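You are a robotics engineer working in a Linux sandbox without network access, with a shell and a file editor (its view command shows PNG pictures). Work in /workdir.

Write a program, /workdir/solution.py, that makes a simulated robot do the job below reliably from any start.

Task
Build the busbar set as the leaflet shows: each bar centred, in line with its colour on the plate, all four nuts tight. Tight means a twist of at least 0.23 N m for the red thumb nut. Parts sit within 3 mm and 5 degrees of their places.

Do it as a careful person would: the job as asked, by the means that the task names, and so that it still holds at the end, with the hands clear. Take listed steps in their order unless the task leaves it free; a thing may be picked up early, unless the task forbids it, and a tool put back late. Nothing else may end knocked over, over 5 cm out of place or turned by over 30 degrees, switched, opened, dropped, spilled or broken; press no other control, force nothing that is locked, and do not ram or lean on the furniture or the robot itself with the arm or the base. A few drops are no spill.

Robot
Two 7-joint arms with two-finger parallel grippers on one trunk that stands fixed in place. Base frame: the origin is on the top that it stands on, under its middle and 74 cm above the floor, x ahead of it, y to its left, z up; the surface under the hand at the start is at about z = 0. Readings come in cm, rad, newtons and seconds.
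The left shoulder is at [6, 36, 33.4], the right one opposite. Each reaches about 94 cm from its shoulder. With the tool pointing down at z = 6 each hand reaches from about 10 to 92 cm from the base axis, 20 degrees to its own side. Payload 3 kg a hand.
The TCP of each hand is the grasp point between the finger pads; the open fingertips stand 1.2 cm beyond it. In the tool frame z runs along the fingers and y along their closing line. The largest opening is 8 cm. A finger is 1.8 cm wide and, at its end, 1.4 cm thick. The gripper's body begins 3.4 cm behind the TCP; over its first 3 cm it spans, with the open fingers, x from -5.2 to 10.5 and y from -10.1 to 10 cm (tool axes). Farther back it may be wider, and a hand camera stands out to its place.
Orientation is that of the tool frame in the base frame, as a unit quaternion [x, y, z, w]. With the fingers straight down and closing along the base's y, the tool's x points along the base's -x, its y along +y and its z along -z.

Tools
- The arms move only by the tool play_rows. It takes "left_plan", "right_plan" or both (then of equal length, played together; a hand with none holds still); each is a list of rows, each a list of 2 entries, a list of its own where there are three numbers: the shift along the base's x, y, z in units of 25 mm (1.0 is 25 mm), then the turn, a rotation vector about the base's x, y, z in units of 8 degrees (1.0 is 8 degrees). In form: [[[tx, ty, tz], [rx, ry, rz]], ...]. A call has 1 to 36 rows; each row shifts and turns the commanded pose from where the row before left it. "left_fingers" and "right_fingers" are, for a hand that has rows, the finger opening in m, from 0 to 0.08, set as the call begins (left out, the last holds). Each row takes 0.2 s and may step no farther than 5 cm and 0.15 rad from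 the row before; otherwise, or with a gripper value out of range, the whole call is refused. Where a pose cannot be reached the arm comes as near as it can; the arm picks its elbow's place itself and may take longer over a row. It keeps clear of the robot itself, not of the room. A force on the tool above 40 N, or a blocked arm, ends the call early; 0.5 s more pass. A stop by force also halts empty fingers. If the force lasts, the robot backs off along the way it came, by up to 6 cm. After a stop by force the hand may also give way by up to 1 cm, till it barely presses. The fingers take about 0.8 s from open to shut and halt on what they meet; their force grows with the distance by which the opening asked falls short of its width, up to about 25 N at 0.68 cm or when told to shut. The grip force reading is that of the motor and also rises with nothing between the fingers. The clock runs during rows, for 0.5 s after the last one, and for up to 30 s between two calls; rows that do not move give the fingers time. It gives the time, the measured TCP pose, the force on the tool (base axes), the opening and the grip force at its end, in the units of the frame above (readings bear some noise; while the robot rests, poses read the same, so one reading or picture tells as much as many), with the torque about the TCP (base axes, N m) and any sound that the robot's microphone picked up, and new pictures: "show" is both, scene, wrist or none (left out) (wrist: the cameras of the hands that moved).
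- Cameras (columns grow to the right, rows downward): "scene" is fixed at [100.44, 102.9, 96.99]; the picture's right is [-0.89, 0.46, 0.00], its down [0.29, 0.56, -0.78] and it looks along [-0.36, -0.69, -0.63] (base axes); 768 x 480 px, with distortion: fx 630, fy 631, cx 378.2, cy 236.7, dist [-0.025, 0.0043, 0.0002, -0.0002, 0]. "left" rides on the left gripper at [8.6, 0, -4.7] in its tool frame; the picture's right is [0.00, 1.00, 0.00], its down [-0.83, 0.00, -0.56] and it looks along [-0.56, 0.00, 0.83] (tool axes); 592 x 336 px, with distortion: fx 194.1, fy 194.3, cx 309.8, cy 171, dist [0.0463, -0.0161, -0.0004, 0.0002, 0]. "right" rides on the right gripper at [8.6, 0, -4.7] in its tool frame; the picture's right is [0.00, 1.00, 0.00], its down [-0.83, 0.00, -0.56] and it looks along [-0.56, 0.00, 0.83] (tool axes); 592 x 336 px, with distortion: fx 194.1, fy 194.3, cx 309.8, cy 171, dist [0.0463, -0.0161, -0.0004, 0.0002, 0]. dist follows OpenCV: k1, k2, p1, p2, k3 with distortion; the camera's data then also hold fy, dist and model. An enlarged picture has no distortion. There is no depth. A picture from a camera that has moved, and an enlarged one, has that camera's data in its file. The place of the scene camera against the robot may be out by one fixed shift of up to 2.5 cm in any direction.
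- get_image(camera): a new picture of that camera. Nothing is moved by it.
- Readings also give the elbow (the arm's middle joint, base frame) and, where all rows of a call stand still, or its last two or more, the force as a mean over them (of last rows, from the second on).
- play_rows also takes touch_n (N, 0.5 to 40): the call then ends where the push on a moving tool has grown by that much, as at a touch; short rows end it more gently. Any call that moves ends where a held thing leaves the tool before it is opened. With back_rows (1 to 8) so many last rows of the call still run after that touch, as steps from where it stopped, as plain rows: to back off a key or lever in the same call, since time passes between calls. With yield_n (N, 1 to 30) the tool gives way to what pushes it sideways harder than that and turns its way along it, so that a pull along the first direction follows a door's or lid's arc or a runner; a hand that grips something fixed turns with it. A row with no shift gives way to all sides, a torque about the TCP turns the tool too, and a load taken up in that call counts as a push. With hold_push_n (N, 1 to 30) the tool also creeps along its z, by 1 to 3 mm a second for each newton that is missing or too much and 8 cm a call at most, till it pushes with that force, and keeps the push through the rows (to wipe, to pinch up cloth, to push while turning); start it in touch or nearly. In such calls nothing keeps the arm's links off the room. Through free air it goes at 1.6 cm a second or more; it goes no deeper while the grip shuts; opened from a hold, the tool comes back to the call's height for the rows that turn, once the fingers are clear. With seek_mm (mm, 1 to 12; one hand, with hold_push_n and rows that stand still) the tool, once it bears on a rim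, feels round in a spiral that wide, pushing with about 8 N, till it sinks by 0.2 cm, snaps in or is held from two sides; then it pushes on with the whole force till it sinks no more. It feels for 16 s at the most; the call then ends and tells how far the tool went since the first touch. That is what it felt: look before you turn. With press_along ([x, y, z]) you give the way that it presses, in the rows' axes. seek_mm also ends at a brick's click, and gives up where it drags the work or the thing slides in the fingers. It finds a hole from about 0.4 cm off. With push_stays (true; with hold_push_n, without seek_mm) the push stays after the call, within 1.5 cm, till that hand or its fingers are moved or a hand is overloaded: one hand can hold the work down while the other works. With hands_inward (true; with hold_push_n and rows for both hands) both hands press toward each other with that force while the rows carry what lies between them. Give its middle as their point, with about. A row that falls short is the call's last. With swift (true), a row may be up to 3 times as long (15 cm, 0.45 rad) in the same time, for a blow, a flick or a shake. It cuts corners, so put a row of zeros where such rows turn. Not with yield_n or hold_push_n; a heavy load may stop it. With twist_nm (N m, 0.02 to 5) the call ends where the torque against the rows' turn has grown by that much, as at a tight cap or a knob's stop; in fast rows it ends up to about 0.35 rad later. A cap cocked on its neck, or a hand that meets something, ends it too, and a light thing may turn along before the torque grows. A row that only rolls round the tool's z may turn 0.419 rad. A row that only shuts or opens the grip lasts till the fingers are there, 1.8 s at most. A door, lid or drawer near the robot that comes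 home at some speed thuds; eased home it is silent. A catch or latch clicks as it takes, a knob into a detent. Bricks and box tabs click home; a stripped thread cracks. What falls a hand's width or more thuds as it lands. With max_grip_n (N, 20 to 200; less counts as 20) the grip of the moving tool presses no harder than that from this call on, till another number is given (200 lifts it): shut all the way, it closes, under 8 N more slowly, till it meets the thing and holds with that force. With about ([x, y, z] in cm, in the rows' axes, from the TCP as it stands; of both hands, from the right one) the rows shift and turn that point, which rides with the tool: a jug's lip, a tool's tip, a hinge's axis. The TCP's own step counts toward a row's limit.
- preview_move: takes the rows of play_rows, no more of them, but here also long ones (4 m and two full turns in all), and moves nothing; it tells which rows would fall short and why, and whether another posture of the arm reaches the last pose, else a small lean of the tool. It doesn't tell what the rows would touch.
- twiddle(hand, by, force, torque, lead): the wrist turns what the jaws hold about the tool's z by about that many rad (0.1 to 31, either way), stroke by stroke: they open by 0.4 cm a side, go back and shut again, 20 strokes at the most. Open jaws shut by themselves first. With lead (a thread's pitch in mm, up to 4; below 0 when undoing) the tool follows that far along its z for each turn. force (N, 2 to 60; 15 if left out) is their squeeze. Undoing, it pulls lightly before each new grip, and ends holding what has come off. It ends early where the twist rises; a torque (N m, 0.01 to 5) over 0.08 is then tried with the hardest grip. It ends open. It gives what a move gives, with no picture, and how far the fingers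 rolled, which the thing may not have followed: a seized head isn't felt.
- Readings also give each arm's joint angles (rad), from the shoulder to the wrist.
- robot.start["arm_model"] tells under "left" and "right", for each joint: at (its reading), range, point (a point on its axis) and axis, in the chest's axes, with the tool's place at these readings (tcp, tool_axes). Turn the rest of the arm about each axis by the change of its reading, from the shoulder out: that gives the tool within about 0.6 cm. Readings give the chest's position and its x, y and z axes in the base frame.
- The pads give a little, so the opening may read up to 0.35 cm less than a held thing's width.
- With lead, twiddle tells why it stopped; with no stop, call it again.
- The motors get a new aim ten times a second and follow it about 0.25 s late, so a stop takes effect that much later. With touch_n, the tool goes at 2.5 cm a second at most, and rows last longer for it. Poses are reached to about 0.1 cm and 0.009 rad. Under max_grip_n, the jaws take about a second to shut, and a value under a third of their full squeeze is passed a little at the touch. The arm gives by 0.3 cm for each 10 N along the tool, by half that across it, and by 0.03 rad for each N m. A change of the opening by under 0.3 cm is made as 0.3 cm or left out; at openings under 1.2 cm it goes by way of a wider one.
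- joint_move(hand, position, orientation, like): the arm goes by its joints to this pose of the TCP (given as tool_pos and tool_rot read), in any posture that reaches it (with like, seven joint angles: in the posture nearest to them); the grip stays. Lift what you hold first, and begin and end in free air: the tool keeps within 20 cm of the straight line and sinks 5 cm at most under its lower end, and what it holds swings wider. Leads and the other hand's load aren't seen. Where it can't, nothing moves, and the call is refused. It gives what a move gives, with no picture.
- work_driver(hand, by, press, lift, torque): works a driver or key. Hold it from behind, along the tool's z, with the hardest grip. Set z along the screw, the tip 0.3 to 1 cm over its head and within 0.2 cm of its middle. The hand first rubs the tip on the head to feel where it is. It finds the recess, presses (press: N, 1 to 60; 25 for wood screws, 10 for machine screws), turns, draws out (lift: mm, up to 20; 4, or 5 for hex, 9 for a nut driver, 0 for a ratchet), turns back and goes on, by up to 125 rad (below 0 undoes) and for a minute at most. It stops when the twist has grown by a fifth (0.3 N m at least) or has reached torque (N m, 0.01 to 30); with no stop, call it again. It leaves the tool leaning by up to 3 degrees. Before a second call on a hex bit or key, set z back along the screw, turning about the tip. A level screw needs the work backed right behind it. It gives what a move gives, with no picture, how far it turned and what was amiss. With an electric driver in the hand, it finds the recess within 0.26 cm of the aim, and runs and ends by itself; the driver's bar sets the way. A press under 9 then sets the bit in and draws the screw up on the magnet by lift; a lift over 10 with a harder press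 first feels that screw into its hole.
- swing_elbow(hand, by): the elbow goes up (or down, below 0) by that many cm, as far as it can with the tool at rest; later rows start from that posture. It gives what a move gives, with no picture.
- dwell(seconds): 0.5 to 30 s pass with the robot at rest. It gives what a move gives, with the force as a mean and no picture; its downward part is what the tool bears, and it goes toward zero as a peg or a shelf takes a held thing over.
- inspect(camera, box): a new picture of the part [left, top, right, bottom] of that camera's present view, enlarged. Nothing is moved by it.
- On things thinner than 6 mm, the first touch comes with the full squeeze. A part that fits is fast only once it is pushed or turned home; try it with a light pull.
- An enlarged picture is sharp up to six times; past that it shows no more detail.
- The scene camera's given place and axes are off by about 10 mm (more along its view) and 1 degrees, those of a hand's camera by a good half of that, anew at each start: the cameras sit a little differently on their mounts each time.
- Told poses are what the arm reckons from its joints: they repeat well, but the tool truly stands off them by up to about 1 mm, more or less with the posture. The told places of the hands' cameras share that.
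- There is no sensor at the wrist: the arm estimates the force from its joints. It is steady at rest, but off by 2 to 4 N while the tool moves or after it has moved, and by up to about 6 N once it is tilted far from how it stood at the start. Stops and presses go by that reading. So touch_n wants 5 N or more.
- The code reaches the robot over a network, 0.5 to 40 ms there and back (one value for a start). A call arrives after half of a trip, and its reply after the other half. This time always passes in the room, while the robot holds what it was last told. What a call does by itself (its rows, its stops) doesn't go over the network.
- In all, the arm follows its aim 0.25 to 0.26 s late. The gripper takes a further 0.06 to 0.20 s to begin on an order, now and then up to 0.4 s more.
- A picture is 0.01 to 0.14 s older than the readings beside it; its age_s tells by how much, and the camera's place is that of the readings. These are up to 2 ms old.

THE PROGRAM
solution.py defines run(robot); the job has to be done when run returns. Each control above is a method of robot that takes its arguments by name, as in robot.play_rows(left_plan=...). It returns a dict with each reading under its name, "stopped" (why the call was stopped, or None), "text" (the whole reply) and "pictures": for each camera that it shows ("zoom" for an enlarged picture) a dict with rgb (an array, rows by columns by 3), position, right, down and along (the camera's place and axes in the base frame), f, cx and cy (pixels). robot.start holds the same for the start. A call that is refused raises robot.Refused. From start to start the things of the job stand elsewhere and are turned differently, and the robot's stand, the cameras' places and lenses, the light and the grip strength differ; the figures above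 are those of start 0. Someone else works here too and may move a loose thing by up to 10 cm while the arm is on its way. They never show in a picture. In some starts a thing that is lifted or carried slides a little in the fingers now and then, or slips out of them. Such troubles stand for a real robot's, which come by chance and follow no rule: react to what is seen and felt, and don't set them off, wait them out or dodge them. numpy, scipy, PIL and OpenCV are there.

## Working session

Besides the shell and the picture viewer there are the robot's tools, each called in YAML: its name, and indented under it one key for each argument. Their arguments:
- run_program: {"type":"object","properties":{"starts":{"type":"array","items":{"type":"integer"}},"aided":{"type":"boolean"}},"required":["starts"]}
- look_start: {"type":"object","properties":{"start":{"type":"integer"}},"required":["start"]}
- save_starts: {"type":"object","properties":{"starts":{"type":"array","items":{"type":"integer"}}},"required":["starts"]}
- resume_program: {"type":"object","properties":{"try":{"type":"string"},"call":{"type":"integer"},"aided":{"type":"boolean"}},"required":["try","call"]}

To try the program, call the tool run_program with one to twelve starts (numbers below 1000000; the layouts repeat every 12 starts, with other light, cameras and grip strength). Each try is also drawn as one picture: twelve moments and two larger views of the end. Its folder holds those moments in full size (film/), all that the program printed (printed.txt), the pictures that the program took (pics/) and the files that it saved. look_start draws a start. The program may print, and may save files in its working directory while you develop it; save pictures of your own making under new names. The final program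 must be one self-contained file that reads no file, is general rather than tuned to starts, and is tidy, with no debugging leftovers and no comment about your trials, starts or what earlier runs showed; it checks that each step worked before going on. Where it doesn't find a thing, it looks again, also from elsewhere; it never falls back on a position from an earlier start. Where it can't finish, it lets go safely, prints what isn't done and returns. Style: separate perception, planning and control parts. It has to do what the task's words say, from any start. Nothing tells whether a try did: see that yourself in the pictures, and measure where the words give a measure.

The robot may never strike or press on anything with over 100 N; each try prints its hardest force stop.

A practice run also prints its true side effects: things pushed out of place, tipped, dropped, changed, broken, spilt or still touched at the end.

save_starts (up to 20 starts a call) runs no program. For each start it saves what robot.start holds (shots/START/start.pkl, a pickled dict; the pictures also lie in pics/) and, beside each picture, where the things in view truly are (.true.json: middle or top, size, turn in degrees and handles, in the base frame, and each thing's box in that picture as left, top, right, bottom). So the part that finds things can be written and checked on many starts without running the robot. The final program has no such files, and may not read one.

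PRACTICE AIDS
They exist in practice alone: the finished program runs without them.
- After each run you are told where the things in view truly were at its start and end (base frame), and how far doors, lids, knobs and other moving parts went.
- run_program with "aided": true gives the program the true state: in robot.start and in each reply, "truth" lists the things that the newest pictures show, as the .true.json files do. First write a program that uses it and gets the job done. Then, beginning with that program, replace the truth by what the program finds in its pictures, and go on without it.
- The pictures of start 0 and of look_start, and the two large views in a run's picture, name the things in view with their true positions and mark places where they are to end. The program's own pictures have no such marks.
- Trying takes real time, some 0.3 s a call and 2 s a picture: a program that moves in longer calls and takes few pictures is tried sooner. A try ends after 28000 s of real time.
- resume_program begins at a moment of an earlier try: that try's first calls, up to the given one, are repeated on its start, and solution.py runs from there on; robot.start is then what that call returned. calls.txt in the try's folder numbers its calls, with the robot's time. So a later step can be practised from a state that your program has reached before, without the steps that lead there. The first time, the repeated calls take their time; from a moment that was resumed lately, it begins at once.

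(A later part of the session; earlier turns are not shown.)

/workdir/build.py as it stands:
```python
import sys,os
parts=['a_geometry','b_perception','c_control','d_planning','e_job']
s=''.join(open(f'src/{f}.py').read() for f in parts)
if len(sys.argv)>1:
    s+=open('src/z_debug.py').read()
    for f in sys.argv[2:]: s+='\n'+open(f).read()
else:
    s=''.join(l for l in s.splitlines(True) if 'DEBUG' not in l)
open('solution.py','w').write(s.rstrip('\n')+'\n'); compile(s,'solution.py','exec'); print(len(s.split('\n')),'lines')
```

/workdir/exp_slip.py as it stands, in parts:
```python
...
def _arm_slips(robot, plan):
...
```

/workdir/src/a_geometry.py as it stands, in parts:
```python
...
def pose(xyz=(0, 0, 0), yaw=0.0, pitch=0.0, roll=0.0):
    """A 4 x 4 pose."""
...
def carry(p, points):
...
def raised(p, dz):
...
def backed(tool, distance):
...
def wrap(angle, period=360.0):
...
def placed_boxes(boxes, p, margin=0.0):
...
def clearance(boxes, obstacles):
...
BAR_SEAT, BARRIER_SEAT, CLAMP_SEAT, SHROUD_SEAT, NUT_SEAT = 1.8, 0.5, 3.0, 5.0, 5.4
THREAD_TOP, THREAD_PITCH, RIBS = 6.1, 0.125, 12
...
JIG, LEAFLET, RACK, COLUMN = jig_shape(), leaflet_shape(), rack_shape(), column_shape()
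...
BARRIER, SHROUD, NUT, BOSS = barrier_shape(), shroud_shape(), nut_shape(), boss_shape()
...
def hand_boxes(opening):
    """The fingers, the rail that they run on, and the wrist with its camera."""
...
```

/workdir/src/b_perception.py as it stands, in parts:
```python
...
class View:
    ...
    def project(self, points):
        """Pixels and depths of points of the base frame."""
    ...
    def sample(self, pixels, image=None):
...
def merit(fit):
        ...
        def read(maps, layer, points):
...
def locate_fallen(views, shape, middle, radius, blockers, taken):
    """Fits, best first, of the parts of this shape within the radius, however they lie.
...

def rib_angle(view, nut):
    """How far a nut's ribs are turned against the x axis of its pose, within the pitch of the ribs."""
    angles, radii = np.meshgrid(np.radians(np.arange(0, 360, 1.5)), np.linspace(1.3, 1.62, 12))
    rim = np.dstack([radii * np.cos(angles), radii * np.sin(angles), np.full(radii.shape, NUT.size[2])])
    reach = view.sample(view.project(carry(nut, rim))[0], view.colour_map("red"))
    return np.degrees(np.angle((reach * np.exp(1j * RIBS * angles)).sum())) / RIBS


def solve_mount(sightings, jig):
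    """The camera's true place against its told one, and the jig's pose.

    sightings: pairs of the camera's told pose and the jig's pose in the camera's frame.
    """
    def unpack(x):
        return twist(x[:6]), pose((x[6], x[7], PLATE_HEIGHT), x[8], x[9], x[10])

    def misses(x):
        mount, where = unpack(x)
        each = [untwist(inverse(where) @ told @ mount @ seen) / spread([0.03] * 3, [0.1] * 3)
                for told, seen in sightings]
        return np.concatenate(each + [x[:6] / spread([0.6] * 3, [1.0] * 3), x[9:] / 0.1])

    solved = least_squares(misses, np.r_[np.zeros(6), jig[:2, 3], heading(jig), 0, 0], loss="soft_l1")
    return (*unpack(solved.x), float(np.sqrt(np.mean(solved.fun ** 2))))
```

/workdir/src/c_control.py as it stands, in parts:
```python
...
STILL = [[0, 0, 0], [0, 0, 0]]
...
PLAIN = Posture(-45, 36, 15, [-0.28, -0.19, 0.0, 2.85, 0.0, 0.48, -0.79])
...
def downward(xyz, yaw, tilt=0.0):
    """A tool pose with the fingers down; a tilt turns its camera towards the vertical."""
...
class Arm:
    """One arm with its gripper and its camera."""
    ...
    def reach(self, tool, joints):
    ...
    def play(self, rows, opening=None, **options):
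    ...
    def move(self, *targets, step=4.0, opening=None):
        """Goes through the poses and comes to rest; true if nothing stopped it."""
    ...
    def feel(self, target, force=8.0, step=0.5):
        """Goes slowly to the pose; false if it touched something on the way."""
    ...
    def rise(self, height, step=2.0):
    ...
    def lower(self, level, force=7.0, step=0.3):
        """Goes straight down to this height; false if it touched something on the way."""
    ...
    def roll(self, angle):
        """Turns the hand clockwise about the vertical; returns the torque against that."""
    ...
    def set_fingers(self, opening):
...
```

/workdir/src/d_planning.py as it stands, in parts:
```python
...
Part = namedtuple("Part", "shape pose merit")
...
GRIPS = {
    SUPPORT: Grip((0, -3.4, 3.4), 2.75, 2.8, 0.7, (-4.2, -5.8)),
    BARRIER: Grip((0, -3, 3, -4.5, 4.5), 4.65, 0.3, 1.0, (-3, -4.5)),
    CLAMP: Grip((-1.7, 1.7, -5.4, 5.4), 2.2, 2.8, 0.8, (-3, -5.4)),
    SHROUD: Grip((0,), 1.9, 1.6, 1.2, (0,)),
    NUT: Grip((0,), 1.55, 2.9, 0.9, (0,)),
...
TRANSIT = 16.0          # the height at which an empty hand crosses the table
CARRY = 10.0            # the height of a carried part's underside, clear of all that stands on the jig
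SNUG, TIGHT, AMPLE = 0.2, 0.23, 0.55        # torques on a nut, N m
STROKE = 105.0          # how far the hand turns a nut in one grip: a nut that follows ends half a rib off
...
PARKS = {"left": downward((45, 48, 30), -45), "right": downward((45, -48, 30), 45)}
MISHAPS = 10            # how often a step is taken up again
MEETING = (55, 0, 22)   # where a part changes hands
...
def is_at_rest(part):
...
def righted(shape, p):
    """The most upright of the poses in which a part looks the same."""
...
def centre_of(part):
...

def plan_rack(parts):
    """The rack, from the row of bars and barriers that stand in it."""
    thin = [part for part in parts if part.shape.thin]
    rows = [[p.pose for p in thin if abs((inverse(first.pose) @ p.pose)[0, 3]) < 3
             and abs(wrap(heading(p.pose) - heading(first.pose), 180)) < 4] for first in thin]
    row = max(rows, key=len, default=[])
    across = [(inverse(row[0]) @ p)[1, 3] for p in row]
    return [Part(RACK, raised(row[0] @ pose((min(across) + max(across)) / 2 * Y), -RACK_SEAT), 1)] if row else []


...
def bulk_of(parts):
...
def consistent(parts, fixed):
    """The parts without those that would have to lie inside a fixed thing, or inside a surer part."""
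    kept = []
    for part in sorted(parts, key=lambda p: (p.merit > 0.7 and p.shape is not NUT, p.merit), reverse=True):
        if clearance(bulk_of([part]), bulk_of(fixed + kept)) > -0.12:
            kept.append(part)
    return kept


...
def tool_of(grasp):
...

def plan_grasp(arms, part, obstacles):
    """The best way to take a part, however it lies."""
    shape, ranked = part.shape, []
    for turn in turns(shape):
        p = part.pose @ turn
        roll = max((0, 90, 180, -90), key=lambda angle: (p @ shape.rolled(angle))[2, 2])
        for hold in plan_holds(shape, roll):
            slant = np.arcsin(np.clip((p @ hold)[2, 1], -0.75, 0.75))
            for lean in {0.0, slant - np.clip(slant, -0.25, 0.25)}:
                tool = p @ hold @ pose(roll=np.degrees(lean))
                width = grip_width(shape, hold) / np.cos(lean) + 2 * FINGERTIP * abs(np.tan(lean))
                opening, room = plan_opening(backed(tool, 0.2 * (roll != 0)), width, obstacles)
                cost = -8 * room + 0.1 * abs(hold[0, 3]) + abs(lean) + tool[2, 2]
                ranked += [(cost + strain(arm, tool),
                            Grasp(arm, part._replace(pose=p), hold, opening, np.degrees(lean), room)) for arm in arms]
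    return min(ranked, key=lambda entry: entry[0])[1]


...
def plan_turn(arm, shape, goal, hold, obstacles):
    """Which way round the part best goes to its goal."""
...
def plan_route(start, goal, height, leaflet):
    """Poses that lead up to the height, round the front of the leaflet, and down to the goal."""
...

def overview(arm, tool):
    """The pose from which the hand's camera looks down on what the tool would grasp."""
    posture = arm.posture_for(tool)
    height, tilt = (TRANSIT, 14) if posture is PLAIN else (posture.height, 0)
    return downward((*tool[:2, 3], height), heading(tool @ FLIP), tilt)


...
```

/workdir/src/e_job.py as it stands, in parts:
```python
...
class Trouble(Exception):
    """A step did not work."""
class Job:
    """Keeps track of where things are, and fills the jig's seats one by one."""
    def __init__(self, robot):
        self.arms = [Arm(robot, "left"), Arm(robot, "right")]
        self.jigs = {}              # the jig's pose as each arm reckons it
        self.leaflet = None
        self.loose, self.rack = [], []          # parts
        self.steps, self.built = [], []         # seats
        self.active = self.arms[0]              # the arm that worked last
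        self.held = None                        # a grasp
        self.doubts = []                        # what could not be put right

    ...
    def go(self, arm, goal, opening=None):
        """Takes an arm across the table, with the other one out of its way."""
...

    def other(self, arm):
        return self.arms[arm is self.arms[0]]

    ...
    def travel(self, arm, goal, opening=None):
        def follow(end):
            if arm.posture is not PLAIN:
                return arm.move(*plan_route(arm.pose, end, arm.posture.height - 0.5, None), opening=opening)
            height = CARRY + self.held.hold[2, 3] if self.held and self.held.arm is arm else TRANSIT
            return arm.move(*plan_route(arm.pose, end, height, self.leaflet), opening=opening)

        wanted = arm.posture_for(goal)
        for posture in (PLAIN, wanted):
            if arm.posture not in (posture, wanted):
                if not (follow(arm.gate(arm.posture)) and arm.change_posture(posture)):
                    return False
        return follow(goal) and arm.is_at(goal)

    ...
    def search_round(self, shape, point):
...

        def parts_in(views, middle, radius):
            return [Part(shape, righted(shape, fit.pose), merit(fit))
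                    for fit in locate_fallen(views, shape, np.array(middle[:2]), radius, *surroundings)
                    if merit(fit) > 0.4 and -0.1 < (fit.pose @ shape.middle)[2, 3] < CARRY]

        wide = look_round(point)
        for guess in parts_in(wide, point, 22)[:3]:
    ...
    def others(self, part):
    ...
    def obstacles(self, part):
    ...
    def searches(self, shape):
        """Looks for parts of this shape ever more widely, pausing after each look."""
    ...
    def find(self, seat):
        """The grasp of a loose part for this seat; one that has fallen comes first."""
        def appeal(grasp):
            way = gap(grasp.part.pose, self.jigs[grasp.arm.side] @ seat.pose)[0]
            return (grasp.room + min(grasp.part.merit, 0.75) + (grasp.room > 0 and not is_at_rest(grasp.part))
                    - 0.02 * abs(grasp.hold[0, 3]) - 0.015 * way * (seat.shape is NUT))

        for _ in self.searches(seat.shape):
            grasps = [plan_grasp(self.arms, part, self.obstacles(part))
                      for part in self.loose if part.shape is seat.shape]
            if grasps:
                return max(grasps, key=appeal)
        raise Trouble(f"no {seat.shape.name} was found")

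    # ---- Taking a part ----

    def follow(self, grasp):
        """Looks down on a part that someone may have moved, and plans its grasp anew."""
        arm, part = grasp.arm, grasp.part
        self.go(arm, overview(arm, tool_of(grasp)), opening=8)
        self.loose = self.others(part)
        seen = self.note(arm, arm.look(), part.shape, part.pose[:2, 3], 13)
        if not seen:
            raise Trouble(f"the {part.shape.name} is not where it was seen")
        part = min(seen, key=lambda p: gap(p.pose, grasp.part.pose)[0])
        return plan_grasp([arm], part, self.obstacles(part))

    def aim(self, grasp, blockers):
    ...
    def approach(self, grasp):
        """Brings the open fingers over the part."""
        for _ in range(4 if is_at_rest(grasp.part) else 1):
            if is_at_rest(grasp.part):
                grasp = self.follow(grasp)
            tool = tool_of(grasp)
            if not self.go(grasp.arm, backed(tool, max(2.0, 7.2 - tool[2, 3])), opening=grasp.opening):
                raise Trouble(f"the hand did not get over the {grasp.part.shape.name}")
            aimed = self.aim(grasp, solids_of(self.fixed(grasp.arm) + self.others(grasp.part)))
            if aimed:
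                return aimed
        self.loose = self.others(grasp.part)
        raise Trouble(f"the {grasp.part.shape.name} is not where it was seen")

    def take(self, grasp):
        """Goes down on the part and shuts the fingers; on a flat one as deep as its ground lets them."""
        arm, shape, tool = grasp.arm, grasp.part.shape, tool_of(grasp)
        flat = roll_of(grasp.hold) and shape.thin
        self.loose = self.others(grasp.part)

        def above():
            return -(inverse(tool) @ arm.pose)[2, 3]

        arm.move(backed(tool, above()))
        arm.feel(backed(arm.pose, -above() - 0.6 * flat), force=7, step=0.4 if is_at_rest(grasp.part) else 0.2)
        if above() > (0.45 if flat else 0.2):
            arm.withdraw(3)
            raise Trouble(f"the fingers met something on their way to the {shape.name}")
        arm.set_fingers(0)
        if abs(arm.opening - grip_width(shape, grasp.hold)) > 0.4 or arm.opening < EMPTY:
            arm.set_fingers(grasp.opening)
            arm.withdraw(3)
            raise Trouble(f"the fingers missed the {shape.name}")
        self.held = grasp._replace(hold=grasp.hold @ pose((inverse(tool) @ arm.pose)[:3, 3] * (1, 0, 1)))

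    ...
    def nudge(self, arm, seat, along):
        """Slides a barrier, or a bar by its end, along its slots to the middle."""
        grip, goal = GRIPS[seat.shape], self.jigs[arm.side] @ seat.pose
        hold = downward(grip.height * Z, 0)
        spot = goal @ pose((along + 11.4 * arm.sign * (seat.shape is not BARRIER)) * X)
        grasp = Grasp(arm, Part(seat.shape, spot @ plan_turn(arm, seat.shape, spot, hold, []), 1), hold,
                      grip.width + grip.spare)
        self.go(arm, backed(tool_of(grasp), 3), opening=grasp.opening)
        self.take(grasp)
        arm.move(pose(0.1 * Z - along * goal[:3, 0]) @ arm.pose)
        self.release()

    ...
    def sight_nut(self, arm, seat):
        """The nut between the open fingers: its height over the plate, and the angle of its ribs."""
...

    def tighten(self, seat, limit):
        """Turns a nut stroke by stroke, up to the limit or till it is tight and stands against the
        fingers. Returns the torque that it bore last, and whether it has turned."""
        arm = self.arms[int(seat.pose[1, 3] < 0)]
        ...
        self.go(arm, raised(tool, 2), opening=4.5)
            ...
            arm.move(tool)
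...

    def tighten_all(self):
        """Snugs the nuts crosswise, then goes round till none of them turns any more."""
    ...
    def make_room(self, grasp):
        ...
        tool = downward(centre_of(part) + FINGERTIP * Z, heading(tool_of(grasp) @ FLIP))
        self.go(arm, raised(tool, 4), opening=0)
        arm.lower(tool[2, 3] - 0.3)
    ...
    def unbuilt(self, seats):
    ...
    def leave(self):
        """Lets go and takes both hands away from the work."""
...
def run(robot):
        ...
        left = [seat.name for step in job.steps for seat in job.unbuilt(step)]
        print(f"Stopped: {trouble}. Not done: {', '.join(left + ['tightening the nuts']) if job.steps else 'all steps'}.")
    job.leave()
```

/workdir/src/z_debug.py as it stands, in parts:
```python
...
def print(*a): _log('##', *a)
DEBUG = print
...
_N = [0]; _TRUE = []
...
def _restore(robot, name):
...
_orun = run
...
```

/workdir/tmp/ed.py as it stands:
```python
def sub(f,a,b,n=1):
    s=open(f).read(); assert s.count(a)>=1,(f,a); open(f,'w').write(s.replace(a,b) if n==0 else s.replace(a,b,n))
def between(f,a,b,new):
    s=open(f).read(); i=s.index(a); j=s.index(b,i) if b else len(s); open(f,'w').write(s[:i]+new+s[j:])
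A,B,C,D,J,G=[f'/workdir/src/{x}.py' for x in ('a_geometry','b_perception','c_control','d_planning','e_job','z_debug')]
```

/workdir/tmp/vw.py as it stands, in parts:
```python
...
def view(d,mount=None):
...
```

```bash
cd /workdir && cp -r src src_v5 && cd tmp && python3 - <<'E'
from ed import *
between(B,'def rib_angle','def solve_mount','''def rib_angle(view, nut):
    """How far a nut's ribs are turned against the x axis of its pose, within the pitch of the ribs."""
    angles, radii = np.meshgrid(np.radians(np.arange(0, 360, 1.5)), np.linspace(1.25, 1.55, 17))
    rim = np.dstack([radii * np.cos(angles), radii * np.sin(angles), np.full(radii.shape, NUT.size[2])])
    colours = view.sample(view.project(carry(nut, rim))[0])
    on_nut = np.exp(-(np.linalg.norm(colours - colours[0], axis=2) / 35) ** 2)
    return np.degrees(np.angle((on_nut * np.exp(1j * RIBS * angles)).sum())) / RIBS


''')
sub(D,'''MISHAPS = 10 ''','''WORK_WIDTH = 116.0      # the stretch of the bench that belongs to the job; other people's things stand beyond it
MISHAPS = 10 ''')
sub(D,'''def plan_rack(parts):''','''def is_in_work_area(part):
    _, y, z = centre_of(part)
    return abs(y) < WORK_WIDTH / 2 and -0.1 < z < CARRY


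def plan_rack(parts):''')
sub(D,'''def plan_grasp(arms, part, obstacles):
    """The best way to take a part, however it lies."""''','''def plan_grasp(arms, part, obstacles, failures=()):
    """The best way to take a part, however it lies. failures: tool poses that have been tried in vain."""''')
sub(D,'''abs(lean) + tool[2, 2]
''','''abs(lean) + tool[2, 2]
                cost += sum(0.4 * (distance < 1) * (1 + (angle < 20))
                            for distance, angle in (gap(tool, other) for other in failures))
''')
sub(D,'''    """The parts without those that would have to lie inside a fixed thing, or inside a surer part."""''','''    """The parts that lie in the work area, and neither inside a fixed thing nor inside a surer part."""''')
sub(D,'''        if clearance(bulk_of([part]), bulk_of(fixed + kept)) > -0.12:''','''        if is_in_work_area(part) and clearance(bulk_of([part]), bulk_of(fixed + kept)) > -0.12:''')
sub(J,'''        self.doubts = []  ''','''        self.failures = []                      # tool poses of grasps that came to nothing
        self.doubts = []  ''')
between(J,'        def follow(end):','        wanted = ','''        def follow(end):
            if arm.posture is not PLAIN:
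                route = plan_route(arm.pose, end, arm.posture.height - 0.5, None)
            else:
                height = CARRY + self.held.hold[2, 3] if self.held and self.held.arm is arm else TRANSIT
                route = plan_route(arm.pose, end, height, self.leaflet)
            clear = count_clear([arm.pose] + route, self.leaflet)
            return arm.move(*route[:clear], opening=opening) and all(arm.feel(p, force=15) for p in route[clear:])

''')
sub(D,'''def overview(arm, tool):''','''def count_clear(route, leaflet):
    """How many legs of a route come before one that leads down among things, or close to the leaflet."""
    board = [] if leaflet is None else placed_boxes(LEAFLET.bulk, leaflet)
    for count, (a, b) in enumerate(zip(route, route[1:])):
        if b[2, 3] < min(a[2, 3], TRANSIT) - 1.5 and np.linalg.norm(a[:2, 3] - b[:2, 3]) < 1 \\
                or clearance(placed_boxes(hand_boxes(0), b), board) < 0.5:
            return count
    return len(route) - 1


def overview(arm, tool):''')
between(J,'        def parts_in(','        wide = ','''        def parts_in(views, middle, radius):
            fits = locate_fallen(views, shape, np.array(middle[:2]), radius, *surroundings)
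            parts = [Part(shape, righted(shape, fit.pose), merit(fit)) for fit in fits]
            return [part for part in parts if part.merit > 0.4 and is_in_work_area(part)]

''')
between(J,'        """The grasp of a loose part for this seat','    # ---- Taking','''        """The grasp of a loose part for this seat. Only as many parts count as are still needed, the surest
        ones; of those, one that has fallen comes first."""
        def appeal(grasp):
            way = gap(grasp.part.pose, self.jigs[grasp.arm.side] @ seat.pose)[0]
            return (grasp.room + min(grasp.part.merit, 0.75) + (grasp.room > 0 and not is_at_rest(grasp.part))
                    - 0.02 * abs(grasp.hold[0, 3]) - 0.015 * way * (seat.shape is NUT))

        needed = sum(other.shape is seat.shape for step in self.steps for other in self.unbuilt(step))
        for _ in self.searches(seat.shape):
            parts = sorted((part for part in self.loose if part.shape is seat.shape), key=lambda part: -part.merit)
            if parts:
                return max((self.grasp_of(part, self.arms) for part in parts[:needed]), key=appeal)
        raise Trouble(f"no {seat.shape.name} was found")

    def grasp_of(self, part, arms):
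        return plan_grasp(arms, part, self.obstacles(part), self.failures)

''')
sub(J,'''        part = min(seen, key=lambda p: gap(p.pose, grasp.part.pose)[0])
        return plan_grasp([arm], part, self.obstacles(part))
''','''        return self.grasp_of(min(seen, key=lambda other: gap(other.pose, part.pose)[0]), [arm])
''')
sub(J,'''                raise Trouble(f"the hand did not get over''','''                self.failures.append(tool)
                raise Trouble(f"the hand did not get over''')
sub(J,'''        self.loose = self.others(grasp.part)

        def above''','''        self.loose = self.others(grasp.part)
        self.failures.append(tool)

        def above''')
sub(J,'''        self.held = grasp._replace(hold=grasp.hold @ pose((inverse''','''        self.failures.pop()
        self.held = grasp._replace(hold=grasp.hold @ pose((inverse''')
E
cd /workdir && cat > exp.py <<'E'
def _yaw(arm):
    t=arm.reply.get('truth')
    if isinstance(t, dict): t = t.get('things') or [x for v in t.values() for x in (v['things'] if isinstance(v, dict) else v)]
    n=[x for x in t if 'nut' in x['name']]
    return min(n,key=lambda x:np.linalg.norm(np.array(x['centre'][:2])-arm.pose[:2,3]))['yaw']
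def _main(robot):
    job=_restore(robot,'/workdir/runs/042_start27/state428.pkl'); job.failures=[]
    lim=[20]
    Arm.set_fingers=lambda self,o: self.play([STILL],o,max_grip_n=lim[0])
    job.tighten_all()
    print('weak done at call',_N[0])
    lim[0]=200
    for seat in [s for s in job.built if s.shape is NUT]:
        arm = job.arms[int(seat.pose[1, 3] < 0)]
        goal, hold = job.jigs[arm.side] @ pose((*seat.pose[:2, 3], NUT_SEAT)), downward(GRIPS[NUT].height * Z, 0)
        tool = goal @ plan_turn(arm, NUT, goal, hold, []) @ hold
        job.go(arm, raised(tool, 2), opening=4.5); arm.lower(tool[2, 3], step=0.5); job.sight_nut(arm,seat)
        idle=[arm.roll(-2) for _ in range(14)]+[arm.roll(2) for _ in range(14)]; arm.roll(-28)
        y0=_yaw(arm); arm.set_fingers(0)
        out=[(round(arm.roll(2)-np.mean(idle),2),round(wrap(y0-_yaw(arm)))) for _ in range(14)]
        print('BREAK',seat.name,arm.reply[arm.side+'_finger_force'],np.std(idle).round(2),' '.join(f'{a}@{b}' for a,b in out))
        arm.set_fingers(4.5); arm.rise(3)
    print('end')
E
grep "tighten_all" runs/042_start27/log.txt; python3 build.py debug exp.py
```

```text
  > tighten_all call 428 real 1343
2024 lines
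```

resume_program:
  try: "042_start27"
  call: 428
  aided: true

```text
start 27: the program ran to its end; ended at 2116 s after 950 calls; force stops 0; side effects: none; picture: runs/044_start27/film.png
truly, at the start (base frame, cm): brown support middle [67.3, -0.1, 1.3], turned -174.0 degrees; grey clamp middle [47.3, 35.2, 1.0], turned 168.0 degrees; brown support middle [61.0, 0.3, 1.3], turned 175.0 degrees; grey clamp middle [36.8, 31.4, 1.0], turned -180.0 degrees; red busbar middle [50.4, -33.4, 1.8], turned 104.0 degrees; yellow busbar middle [58.5, -31.3, 1.8], turned 104.0 degrees; blue busbar middle [46.3, -34.4, 1.8], turned 104.0 degrees; black busbar middle [54.5, -32.3, 1.8], turned 104.0 degrees; phase barrier middle [42.2, -35.4, 3.1], turned 104.0 degrees; phase barrier middle [38.2, -36.5, 3.1], turned 104.0 degrees; phase barrier middle [34.1, -37.5, 3.1], turned 104.0 degrees; clear shroud middle [62.9, 33.3, 1.2], turned 90.0 degrees; red thumb nut middle [67.2, -16.2, 0.8], turned 94.0 degrees; red thumb nut middle [59.2, -12.3, 0.8], turned 85.0 degrees; red thumb nut middle [67.2, 17.7, 0.8], turned 85.0 degrees; red thumb nut middle [61.6, 15.6, 0.8], turned 79.0 degrees
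truly, at the end (base frame, cm): brown support middle [45.1, -5.8, 2.6], turned -94.0 degrees; grey clamp middle [46.2, 11.3, 5.3], turned -94.0 degrees; brown support middle [46.3, 11.2, 2.6], turned -94.0 degrees; grey clamp middle [45.1, -5.8, 5.3], turned -94.0 degrees; red busbar middle [40.6, 3.1, 4.1], turned 86.0 degrees; yellow busbar middle [44.0, 2.9, 4.1], turned 86.0 degrees; blue busbar middle [47.4, 2.6, 4.1], turned 86.0 degrees; black busbar middle [50.7, 2.4, 4.1], turned 86.0 degrees; phase barrier middle [42.3, 3.0, 4.0], turned 86.0 degrees; phase barrier middle [45.7, 2.7, 4.0], turned 86.0 degrees; phase barrier middle [49.0, 2.4, 4.0], turned -94.0 degrees; clear shroud middle [45.6, 2.8, 7.5], turned 86.0 degrees; red thumb nut middle [52.6, -6.3, 7.4], turned -45.0 degrees; red thumb nut middle [37.6, -5.2, 7.5], turned 133.0 degrees; red thumb nut middle [38.8, 11.7, 7.5], turned 172.0 degrees; red thumb nut middle [53.8, 10.7, 7.4], turned -14.0 degrees
## end
 real 2432
```

```bash
cd /workdir && ls -d runs/04[3-9]*; grep -E "BREAK|weak done|bears [0-9]|Trace|STOP" runs/044_start27/log.txt | cut -c1-260; python3 tmp/nuts.py 044 | cut -c1-200; diff <(cat src_v5/*.py) <(cat src/*.py) | grep -c '^[<>]'; grep -n "WORK_WIDTH\|def count_clear\|self.failures\|def is_in_work" src/*.py | cut -c1-120
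```

```text
runs/044_start27
## nut 1: bears 0.28 N m
## nut 2: bears 0.27 N m
## nut 3: bears 0.24 N m
## nut 4: bears 0.30 N m
## weak done at call 746
## BREAK nut 1 39.0 0.07 0.22@0 0.43@0 0.4@1 0.35@3 0.43@4 0.44@6 0.46@8 0.58@9 0.48@11 0.62@13 0.69@15 0.59@16 0.58@18 0.45@19
## BREAK nut 2 38.8 0.06 0.32@1 0.38@1 0.3@2 0.39@2 0.31@3 0.25@3 0.27@4 0.2@4 0.18@4 0.11@4 0.35@4 0.36@5 0.44@6 0.41@6
## BREAK nut 3 39.1 0.05 0.31@0 0.22@1 0.26@3 0.27@5 0.28@6 0.25@8 0.36@9 0.33@11 0.35@13 0.42@14 0.39@16 0.52@18 0.45@19 0.41@21
## BREAK nut 4 39.1 0.04 0.37@1 0.43@2 0.47@3 0.64@5 0.53@6 0.54@8 0.56@10 0.57@11 0.54@12 0.51@13 0.43@14 0.37@15 0.38@15 0.42@16
044_start27 grip 19.1
   1 | -455:4/-3(16) -349:5/-2(15) -244:7/0(15) -140:8/3(15) -43:18/7(6) -7:24/18(7) | -3:29/19(3) | 0:28/15(3)
   2 | -207:7/-5(15) -103:12/2(13) -44:25/12(-0) | -6:37/27(10) -2:32/22(4) | 0:27/14(2)
   3 | -472:12/-2(15) -368:7/1(14) -263:15/4(15) -159:9/3(14) -56:8/0(14) -31:25/24(25) | -9:32/18(22) -4:37/21(5) | 0:24/11(4)
   4 | -183:-0/-7(16) -78:3/-2(14) -10:27/8(10) | -4:23/13(6) | 0:30/19(3)
69
src/d_planning.py:31:WORK_WIDTH = 116.0      # the stretch of the bench that belongs to the job; other people's things s
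src/d_planning.py:81:def is_in_work_area(part):
src/d_planning.py:83:    return abs(y) < WORK_WIDTH / 2 and -0.1 < z < CARRY
src/d_planning.py:247:def count_clear(route, leaflet):
src/e_job.py:22:        self.failures = []                      # tool poses of grasps that came to nothing
src/e_job.py:180:        return plan_grasp(arms, part, self.obstacles(part), self.failures)
src/e_job.py:211:                self.failures.append(tool)
src/e_job.py:224:        self.failures.append(tool)
src/e_job.py:239:        self.failures.pop()
```

```bash
cd /workdir && python3 - <<'E'
s=open('exp.py').read()
s=s.replace("""    job.tighten_all()
    print('weak done at call',_N[0])
""","""    job.active=job.arms[0]
    for k,seat in enumerate([s for s in job.built if s.shape is NUT]):
        arm = job.arms[int(seat.pose[1, 3] < 0)]
        goal, hold = job.jigs[arm.side] @ pose((*seat.pose[:2, 3], NUT_SEAT)), downward(GRIPS[NUT].height * Z, 0)
        tool = goal @ plan_turn(arm, NUT, goal, hold, []) @ pose(yaw=-STROKE / 2) @ hold
        job.go(arm, raised(tool, 2), opening=4.5); arm.lower(tool[2, 3], step=0.5); job.sight_nut(arm,seat)
        out=[]
        for rate in list(np.roll([3,8,21],k))*4:
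            y0=_yaw(arm); n=round(105/rate)
            arm.play([[[0,0,0],[0,0,21/8]]]*5); arm.set_fingers(0)
            arm.play([[[0,0,0],[0,0,-105/n/8]]]*n); arm.set_fingers(4.5)
            out.append(f'{rate}:{wrap(y0-_yaw(arm)):.0f}')
        print('CREEP',seat.name,*out); arm.rise(3)
""")
open('exp.py','w').write(s)
E
python3 build.py debug exp.py; sed -n 744,749p runs/044_start27/calls.txt; sed -n '1172,1176p' runs/044_start27/calls.txt; wc -l runs/044_start27/calls.txt; grep -B3 "weak done" runs/044_start27/log.txt | cut -c1-100; grep "#746 " runs/044_start27/log.txt | cut -c1-100
```

```text
2035 lines
744 1508.0 s play_rows
745 1508.7 s play_rows
746 1509.5 s play_rows
747 1510.2 s play_rows
748 1510.9 s play_rows
749 1511.6 s play_rows
1172 1931.8 s play_rows
1173 1931.8 s inspect
1174 1933.2 s play_rows
1175 1937.2 s play_rows
1176 1940.3 s play_rows
1378 runs/044_start27/calls.txt
## nut 2: bears 0.27 N m
## nut 3: bears 0.24 N m
## nut 4: bears 0.30 N m
## weak done at call 746
    #746 t1933.2 l (38.84,11.71,11.25|-146.39,0.14,-0.08) w4.55 F[ 1.9  0.8 -0.7] M[-0.15  0.16  0.0
```

resume_program:
  try: "044_start27"
  call: 1174
  aided: true

```text
start 27: the program ran to its end; ended at 2569 s after 420 calls; force stops 1, the hardest at 40 N; side effects: none; picture: runs/045_start27/film.png
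truly, at the start (base frame, cm): brown support middle [67.3, -0.1, 1.3], turned -174.0 degrees; grey clamp middle [47.3, 35.2, 1.0], turned 168.0 degrees; brown support middle [61.0, 0.3, 1.3], turned 175.0 degrees; grey clamp middle [36.8, 31.4, 1.0], turned -180.0 degrees; red busbar middle [50.4, -33.4, 1.8], turned 104.0 degrees; yellow busbar middle [58.5, -31.3, 1.8], turned 104.0 degrees; blue busbar middle [46.3, -34.4, 1.8], turned 104.0 degrees; black busbar middle [54.5, -32.3, 1.8], turned 104.0 degrees; phase barrier middle [42.2, -35.4, 3.1], turned 104.0 degrees; phase barrier middle [38.2, -36.5, 3.1], turned 104.0 degrees; phase barrier middle [34.1, -37.5, 3.1], turned 104.0 degrees; clear shroud middle [62.9, 33.3, 1.2], turned 90.0 degrees; red thumb nut middle [67.2, -16.2, 0.8], turned 94.0 degrees; red thumb nut middle [59.2, -12.3, 0.8], turned 85.0 degrees; red thumb nut middle [67.2, 17.7, 0.8], turned 85.0 degrees; red thumb nut middle [61.6, 15.6, 0.8], turned 79.0 degrees
truly, at the end (base frame, cm): brown support middle [45.0, -5.8, 2.6], turned -94.0 degrees; grey clamp middle [46.2, 11.3, 5.3], turned -94.0 degrees; brown support middle [46.2, 11.2, 2.6], turned -94.0 degrees; grey clamp middle [45.0, -5.7, 5.3], turned -94.0 degrees; red busbar middle [40.5, 3.1, 4.1], turned 86.0 degrees; yellow busbar middle [43.9, 2.9, 4.1], turned 86.0 degrees; blue busbar middle [47.3, 2.6, 4.1], turned 86.0 degrees; black busbar middle [50.7, 2.5, 4.1], turned 86.0 degrees; phase barrier middle [42.3, 3.0, 4.0], turned 86.0 degrees; phase barrier middle [45.7, 2.7, 4.0], turned 86.0 degrees; phase barrier middle [49.0, 2.4, 4.0], turned -94.0 degrees; clear shroud middle [45.6, 2.8, 7.5], turned 86.0 degrees; red thumb nut middle [52.6,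 -6.3, 7.4], turned -59.0 degrees; red thumb nut middle [37.6, -5.2, 7.5], turned 124.0 degrees; red thumb nut middle [38.8, 11.7, 7.5], turned 167.0 degrees; red thumb nut middle [53.8, 10.7, 7.4], turned -19.0 degrees
## end
 real 2458
```

```bash
cd /workdir && d=$(ls -d runs/04[5-9]* | tail -1); echo $d; grep -E "BREAK|CREEP|Trace|STOP" $d/log.txt | cut -c1-260
```

```text
runs/045_start27
## CREEP nut 1 3:3 8:1 21:2 3:3 8:1 21:1 3:2 8:1 21:1 3:1 8:1 21:1
## CREEP nut 2 21:1 3:2 8:1 21:0 3:2 8:1 21:0 3:1 8:1 21:0 3:1 8:1
## CREEP nut 3 8:4 21:3 3:3 8:1 21:3 3:2 8:1 21:0 3:2 8:1 21:0 3:2
## CREEP nut 4 3:3 8:1 21:2 3:2 8:1 21:1 3:2 8:0 21:1 3:1 8:1 21:0
## BREAK nut 1 38.3 0.05 0.42@1 0.32@2 0.47@3 0.32@4 0.26@5 0.27@6 0.28@6 0.35@7 0.23@7 0.18@7 0.14@8 0.05@8 0.08@8 0.32@8
    #302 t2466.3 r (37.62,-5.30,8.22|113.51,0.28,0.22) w2.85 F[-0.3  0.4 -0.8] M[-0.01  0.05  0.15]  STOP stopped in row 1 : the force on the tool passed its limit at 40 N (the readings are from after the stop) ['stops so far: 1, the hardest at 40 N']
    #307 t2470.2 r (37.61,-5.25,8.20|104.79,0.53,0.31) w2.89 F[-1.2  0.5  0. ] M[0.   0.08 0.69]  STOP stopped in row 1 : the held thing left the tool ['stops so far: 1, the hardest at 40 N']
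## BREAK nut 2 20.2 0.07 0.1@0 0.61@0 0.65@1 0.57@2 0.56@3 0.57@3 0.43@4 0.15@4 0.23@4 0.2@4 0.2@4 0.14@4 0.03@4 0.08@4
## BREAK nut 3 38.9 0.05 0.47@1 0.46@2 0.52@4 0.57@5 0.45@6 0.49@6 0.43@7 0.49@8 0.42@9 0.46@9 0.37@10 0.27@10 0.29@10 0.17@11
## BREAK nut 4 38.6 0.04 0.36@1 0.38@1 0.34@1 0.51@2 0.41@2 0.25@2 0.28@2 0.16@2 0.34@2 0.43@2 0.59@3 0.73@4 0.75@4 0.75@5
```

```bash
cd /workdir; cd tmp && python3 - <<'E'
from ed import *
sub(D,'''SNUG, TIGHT, AMPLE = 0.2, 0.23, 0.55        # torques on a nut, N m''','''SNUG, TIGHT, FIRM, AMPLE = 0.2, 0.23, 0.42, 0.55        # torques on a nut, N m''')
between(J,'    def tighten(self','    def tighten_all','''    def stroke(self, arm, limit):
        """Turns the nut between the fingers by one stroke, or till it bears the limit; returns what it bore."""
        tool = arm.pose
        idle = np.mean([arm.roll(-STROKE / 7) for _ in range(7)])
        arm.set_fingers(0)
        torques, bore = [0.0, 0.0], 0.0
        while len(torques) < 16 and bore < limit:
            torques.append(arm.roll(STROKE / 14) - idle)
            bore = np.mean(sorted(torques)[-3:])
        self.last = np.round(torques[2:], 2), round(idle, 2), round(bore, 2), arm.reply[arm.side + "_finger_force"]  # DEBUG
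        arm.set_fingers(4.5)
        return bore

    def tighten(self, seat, limit):
        """Turns a nut up to the limit or till it stands against the fingers; where these slip at a small torque,
        further strokes still ease it on. Returns the torque that it bears, and whether it has turned."""
        arm = self.arms[int(seat.pose[1, 3] < 0)]
        goal, hold = self.jigs[arm.side] @ pose((*seat.pose[:2, 3], NUT_SEAT)), downward(GRIPS[NUT].height * Z, 0)
        tool = goal @ plan_turn(arm, NUT, goal, hold, []) @ pose(yaw=-STROKE / 2) @ hold
        self.reach(arm, raised(tool, 2), opening=4.5)
        arm.lower(tool[2, 3], step=0.5)
        angle, torques, stood = self.sight_nut(arm, seat)[1], [], 0
        for _ in range(12):
            torques.append(self.stroke(arm, limit))
            arm.move(tool)
            before, angle = angle, self.sight_nut(arm, seat)[1]
            stood = stood + 1 if abs(wrap(before - angle - 3, 360 / RIBS)) < 6 else 0
            DEBUG("   ", seat.name, *self.last, round((before - angle + 3) % 30 - 3, 1))
            if torques[-1] > limit or stood >= (1 if torques[-1] > FIRM else 3):
                break
        return np.median(torques[-max(stood, 1):]), stood < len(torques)

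''')
sub(J,'''        tool = arm.pose
        idle = ''','''        idle = ''')
sub(J,'''    def other(self, arm):''','''    def reach(self, arm, goal, opening):
        if not self.go(arm, goal, opening):
            raise Trouble(f"the {arm.side} hand was held up on its way")

    def other(self, arm):''')
sub(J,'''        self.go(arm, backed(tool_of(grasp), 3), opening=grasp.opening)''','''        self.reach(arm, backed(tool_of(grasp), 3), grasp.opening)''')
sub(J,'''        self.go(arm, raised(tool, 4), opening=0)''','''        self.reach(arm, raised(tool, 4), opening=0)''')
sub(J,'''        print(f"Stopped: {trouble}. Not done: {', '.join(left + ['tightening the nuts']) if job.steps else 'all steps'}.")
    job.leave()''','''        undone = ", ".join(left + ["tightening the nuts"]) if job.steps else "all steps"
        print(f"Stopped: {trouble}. Not done: {undone}.")
    finally:
        job.leave()''')
E
cd /workdir; cat exp_slip.py; cat tmp/ev.sh; cat tmp/fin.py
```

```text
def _truths(arm):
    t=arm.reply.get('truth') or []
    if isinstance(t, dict): t = t.get('things') or [x for v in t.values() for x in (v['things'] if isinstance(v, dict) else v)]
    return t
def _slip(job, seat, rng, mode):
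    arm=job.held.arm; jig=job.jigs[arm.side]
    if mode=='roll':
        tool=plan_clearing(arm,seat.shape,job.held.hold,0,job.obstacles(job.held.part)); tool[0,3]=min(tool[0,3],58)
        if seat.shape.size[1]<1 and arm.posture is PLAIN and rng.random()<.6: tool=raised(arm.pose,-2.5)
        job.go(arm,raised(tool,9)); ang=rng.choice([-1,1])*(50 if seat.shape.size[1]>1 else 28)
        arm.move(raised(tool,10-tool[2,3])@pose(roll=ang)); arm.set_fingers(arm.opening+3); arm.rise(3)
    else:
        place=seat.pose@plan_turn(arm,seat.shape,jig@seat.pose,job.held.hold,placed_boxes(LEAFLET.bulk,job.leaflet))
        goal=raised(jig@place,CARRY-(jig@place)[2,3])@job.held.hold
        if arm.posture is not PLAIN: goal=arm.gate(arm.posture)
        rows=arm.rows_through(plan_route(arm.pose,goal,goal[2,3],job.leaflet if arm.posture is PLAIN else None),4.0)
        n=int(rng.integers(1,min(len(rows),5 if mode=='early' else 99)+1)); arm.play(rows[:n]); arm.play((rows[n:]+[STILL]*3)[:3],arm.opening+0.6)
    arm.play([STILL]*3); arm.set_fingers(0); print('EMULATED',mode,seat.name)
def _arm_slips(robot, plan):
    rng=np.random.default_rng(int(abs(robot.start['left_tool_pos'][0])*1000)); oi=Job.insert; done=set()
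    def insert(self, seat):
        if seat.name not in done:
            done.add(seat.name); mode=plan(self,seat,rng)
            if mode: _slip(self,seat,rng,mode)
        return oi(self,seat)
    Job.insert=insert
#!/bin/bash
# events of a batch
for d in /workdir/runs/$1_start*; do echo "--- ${d##*/}: $(grep -E '^##|REFUSED|Traceback|STOP' $d/log.txt | grep -vE 'mm from its place|^##     nut|TOUCH|torque asked|run down|   ends|it sank and bears|: bears' | sed -E 's/^ +(#[0-9]+) t[0-9.]+ (. \([^|]*)\|.*STOP (stopped in row [0-9]+ )?/\1 \2) /; s/\[.stops so.*//; s/^## //' | cut -c1-130 | head -${2:-14} | tr '\n' ';')"; done
"""final errors from truth in aided logs (jig frame from the nuts)"""
import sys,re,glob,numpy as np
def report(name,T):
    nuts=np.array([c for n,c,y in T if 'nut' in n]); mid=nuts[:,:2].mean(0)
    d=nuts[:,:2]-mid; ref=np.sign(d)*(7.5,8.5)
    a=np.arctan2((ref[:,0]*d[:,1]-ref[:,1]*d[:,0]).sum(),(ref*d).sum()); R=np.array([[np.cos(a),np.sin(a)],[-np.sin(a),np.cos(a)]])
    out=[]; worst=0
    for n,c,y in T:
        u=R@(np.array(c[:2])-mid)
        g={'support':(0,8.5*np.sign(u[1]),2.6),'clamp':(0,8.5*np.sign(u[1]),5.3),'barrier':(3.4*round(u[0]/3.4),0,4.05),'shroud':(0,0,7.5),'nut':(7.5*np.sign(u[0]),8.5*np.sign(u[1]),7.5)}.get(n.split()[-1]) or ((['red','yellow','blue','black'].index(n.split()[0])-1.5)*3.4,0,4.1)
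        e=10*np.linalg.norm(np.r_[u,c[2]]-g); t=0 if 'nut' in n else abs((y-np.degrees(a))%180-90)
        out.append((e,t,n))
    e=max(out); print(name,len(T),f'worst {e[0]:.1f} mm ({e[2]}), turn {max(o[1] for o in out):.1f}', [f'{n} {x:.1f}' for x,t,n in out if x>1.9])
if __name__=='__main__':
    for line in sys.stdin:
        if ':' not in line: continue
        name,rest=line.split(':',1)
        report(name,[(m[0].strip(),[float(x) for x in m[1].split(',')],float(m[2])) for m in re.findall(r'([a-z ]+) middle \[([^]]+)\], turned ([-\d.]+)',rest)])
```

```bash
cd /workdir/tmp && python3 - <<'E'
from ed import *
sub(J,'''                break
        return np.median(''','''                break
        arm.rise(3)
        return np.median(''')
E
cd /workdir; cat > exp.py <<'E'
def _main(robot):
    if abs(robot.start['left_tool_pos'][0]-62.19)>0.02:
        _arm_slips(robot, lambda job,seat,rng: 'any' if rng.random()<0.3 else None)
        Job.tighten_all=lambda self: None
    _orun(robot)
E
python3 build.py debug exp_slip.py exp.py; ls runs/042_start33 | grep -v pkl
```

```text
2044 lines
calls.txt
film
film.png
log.txt
pics
printed.txt
solution.py
```

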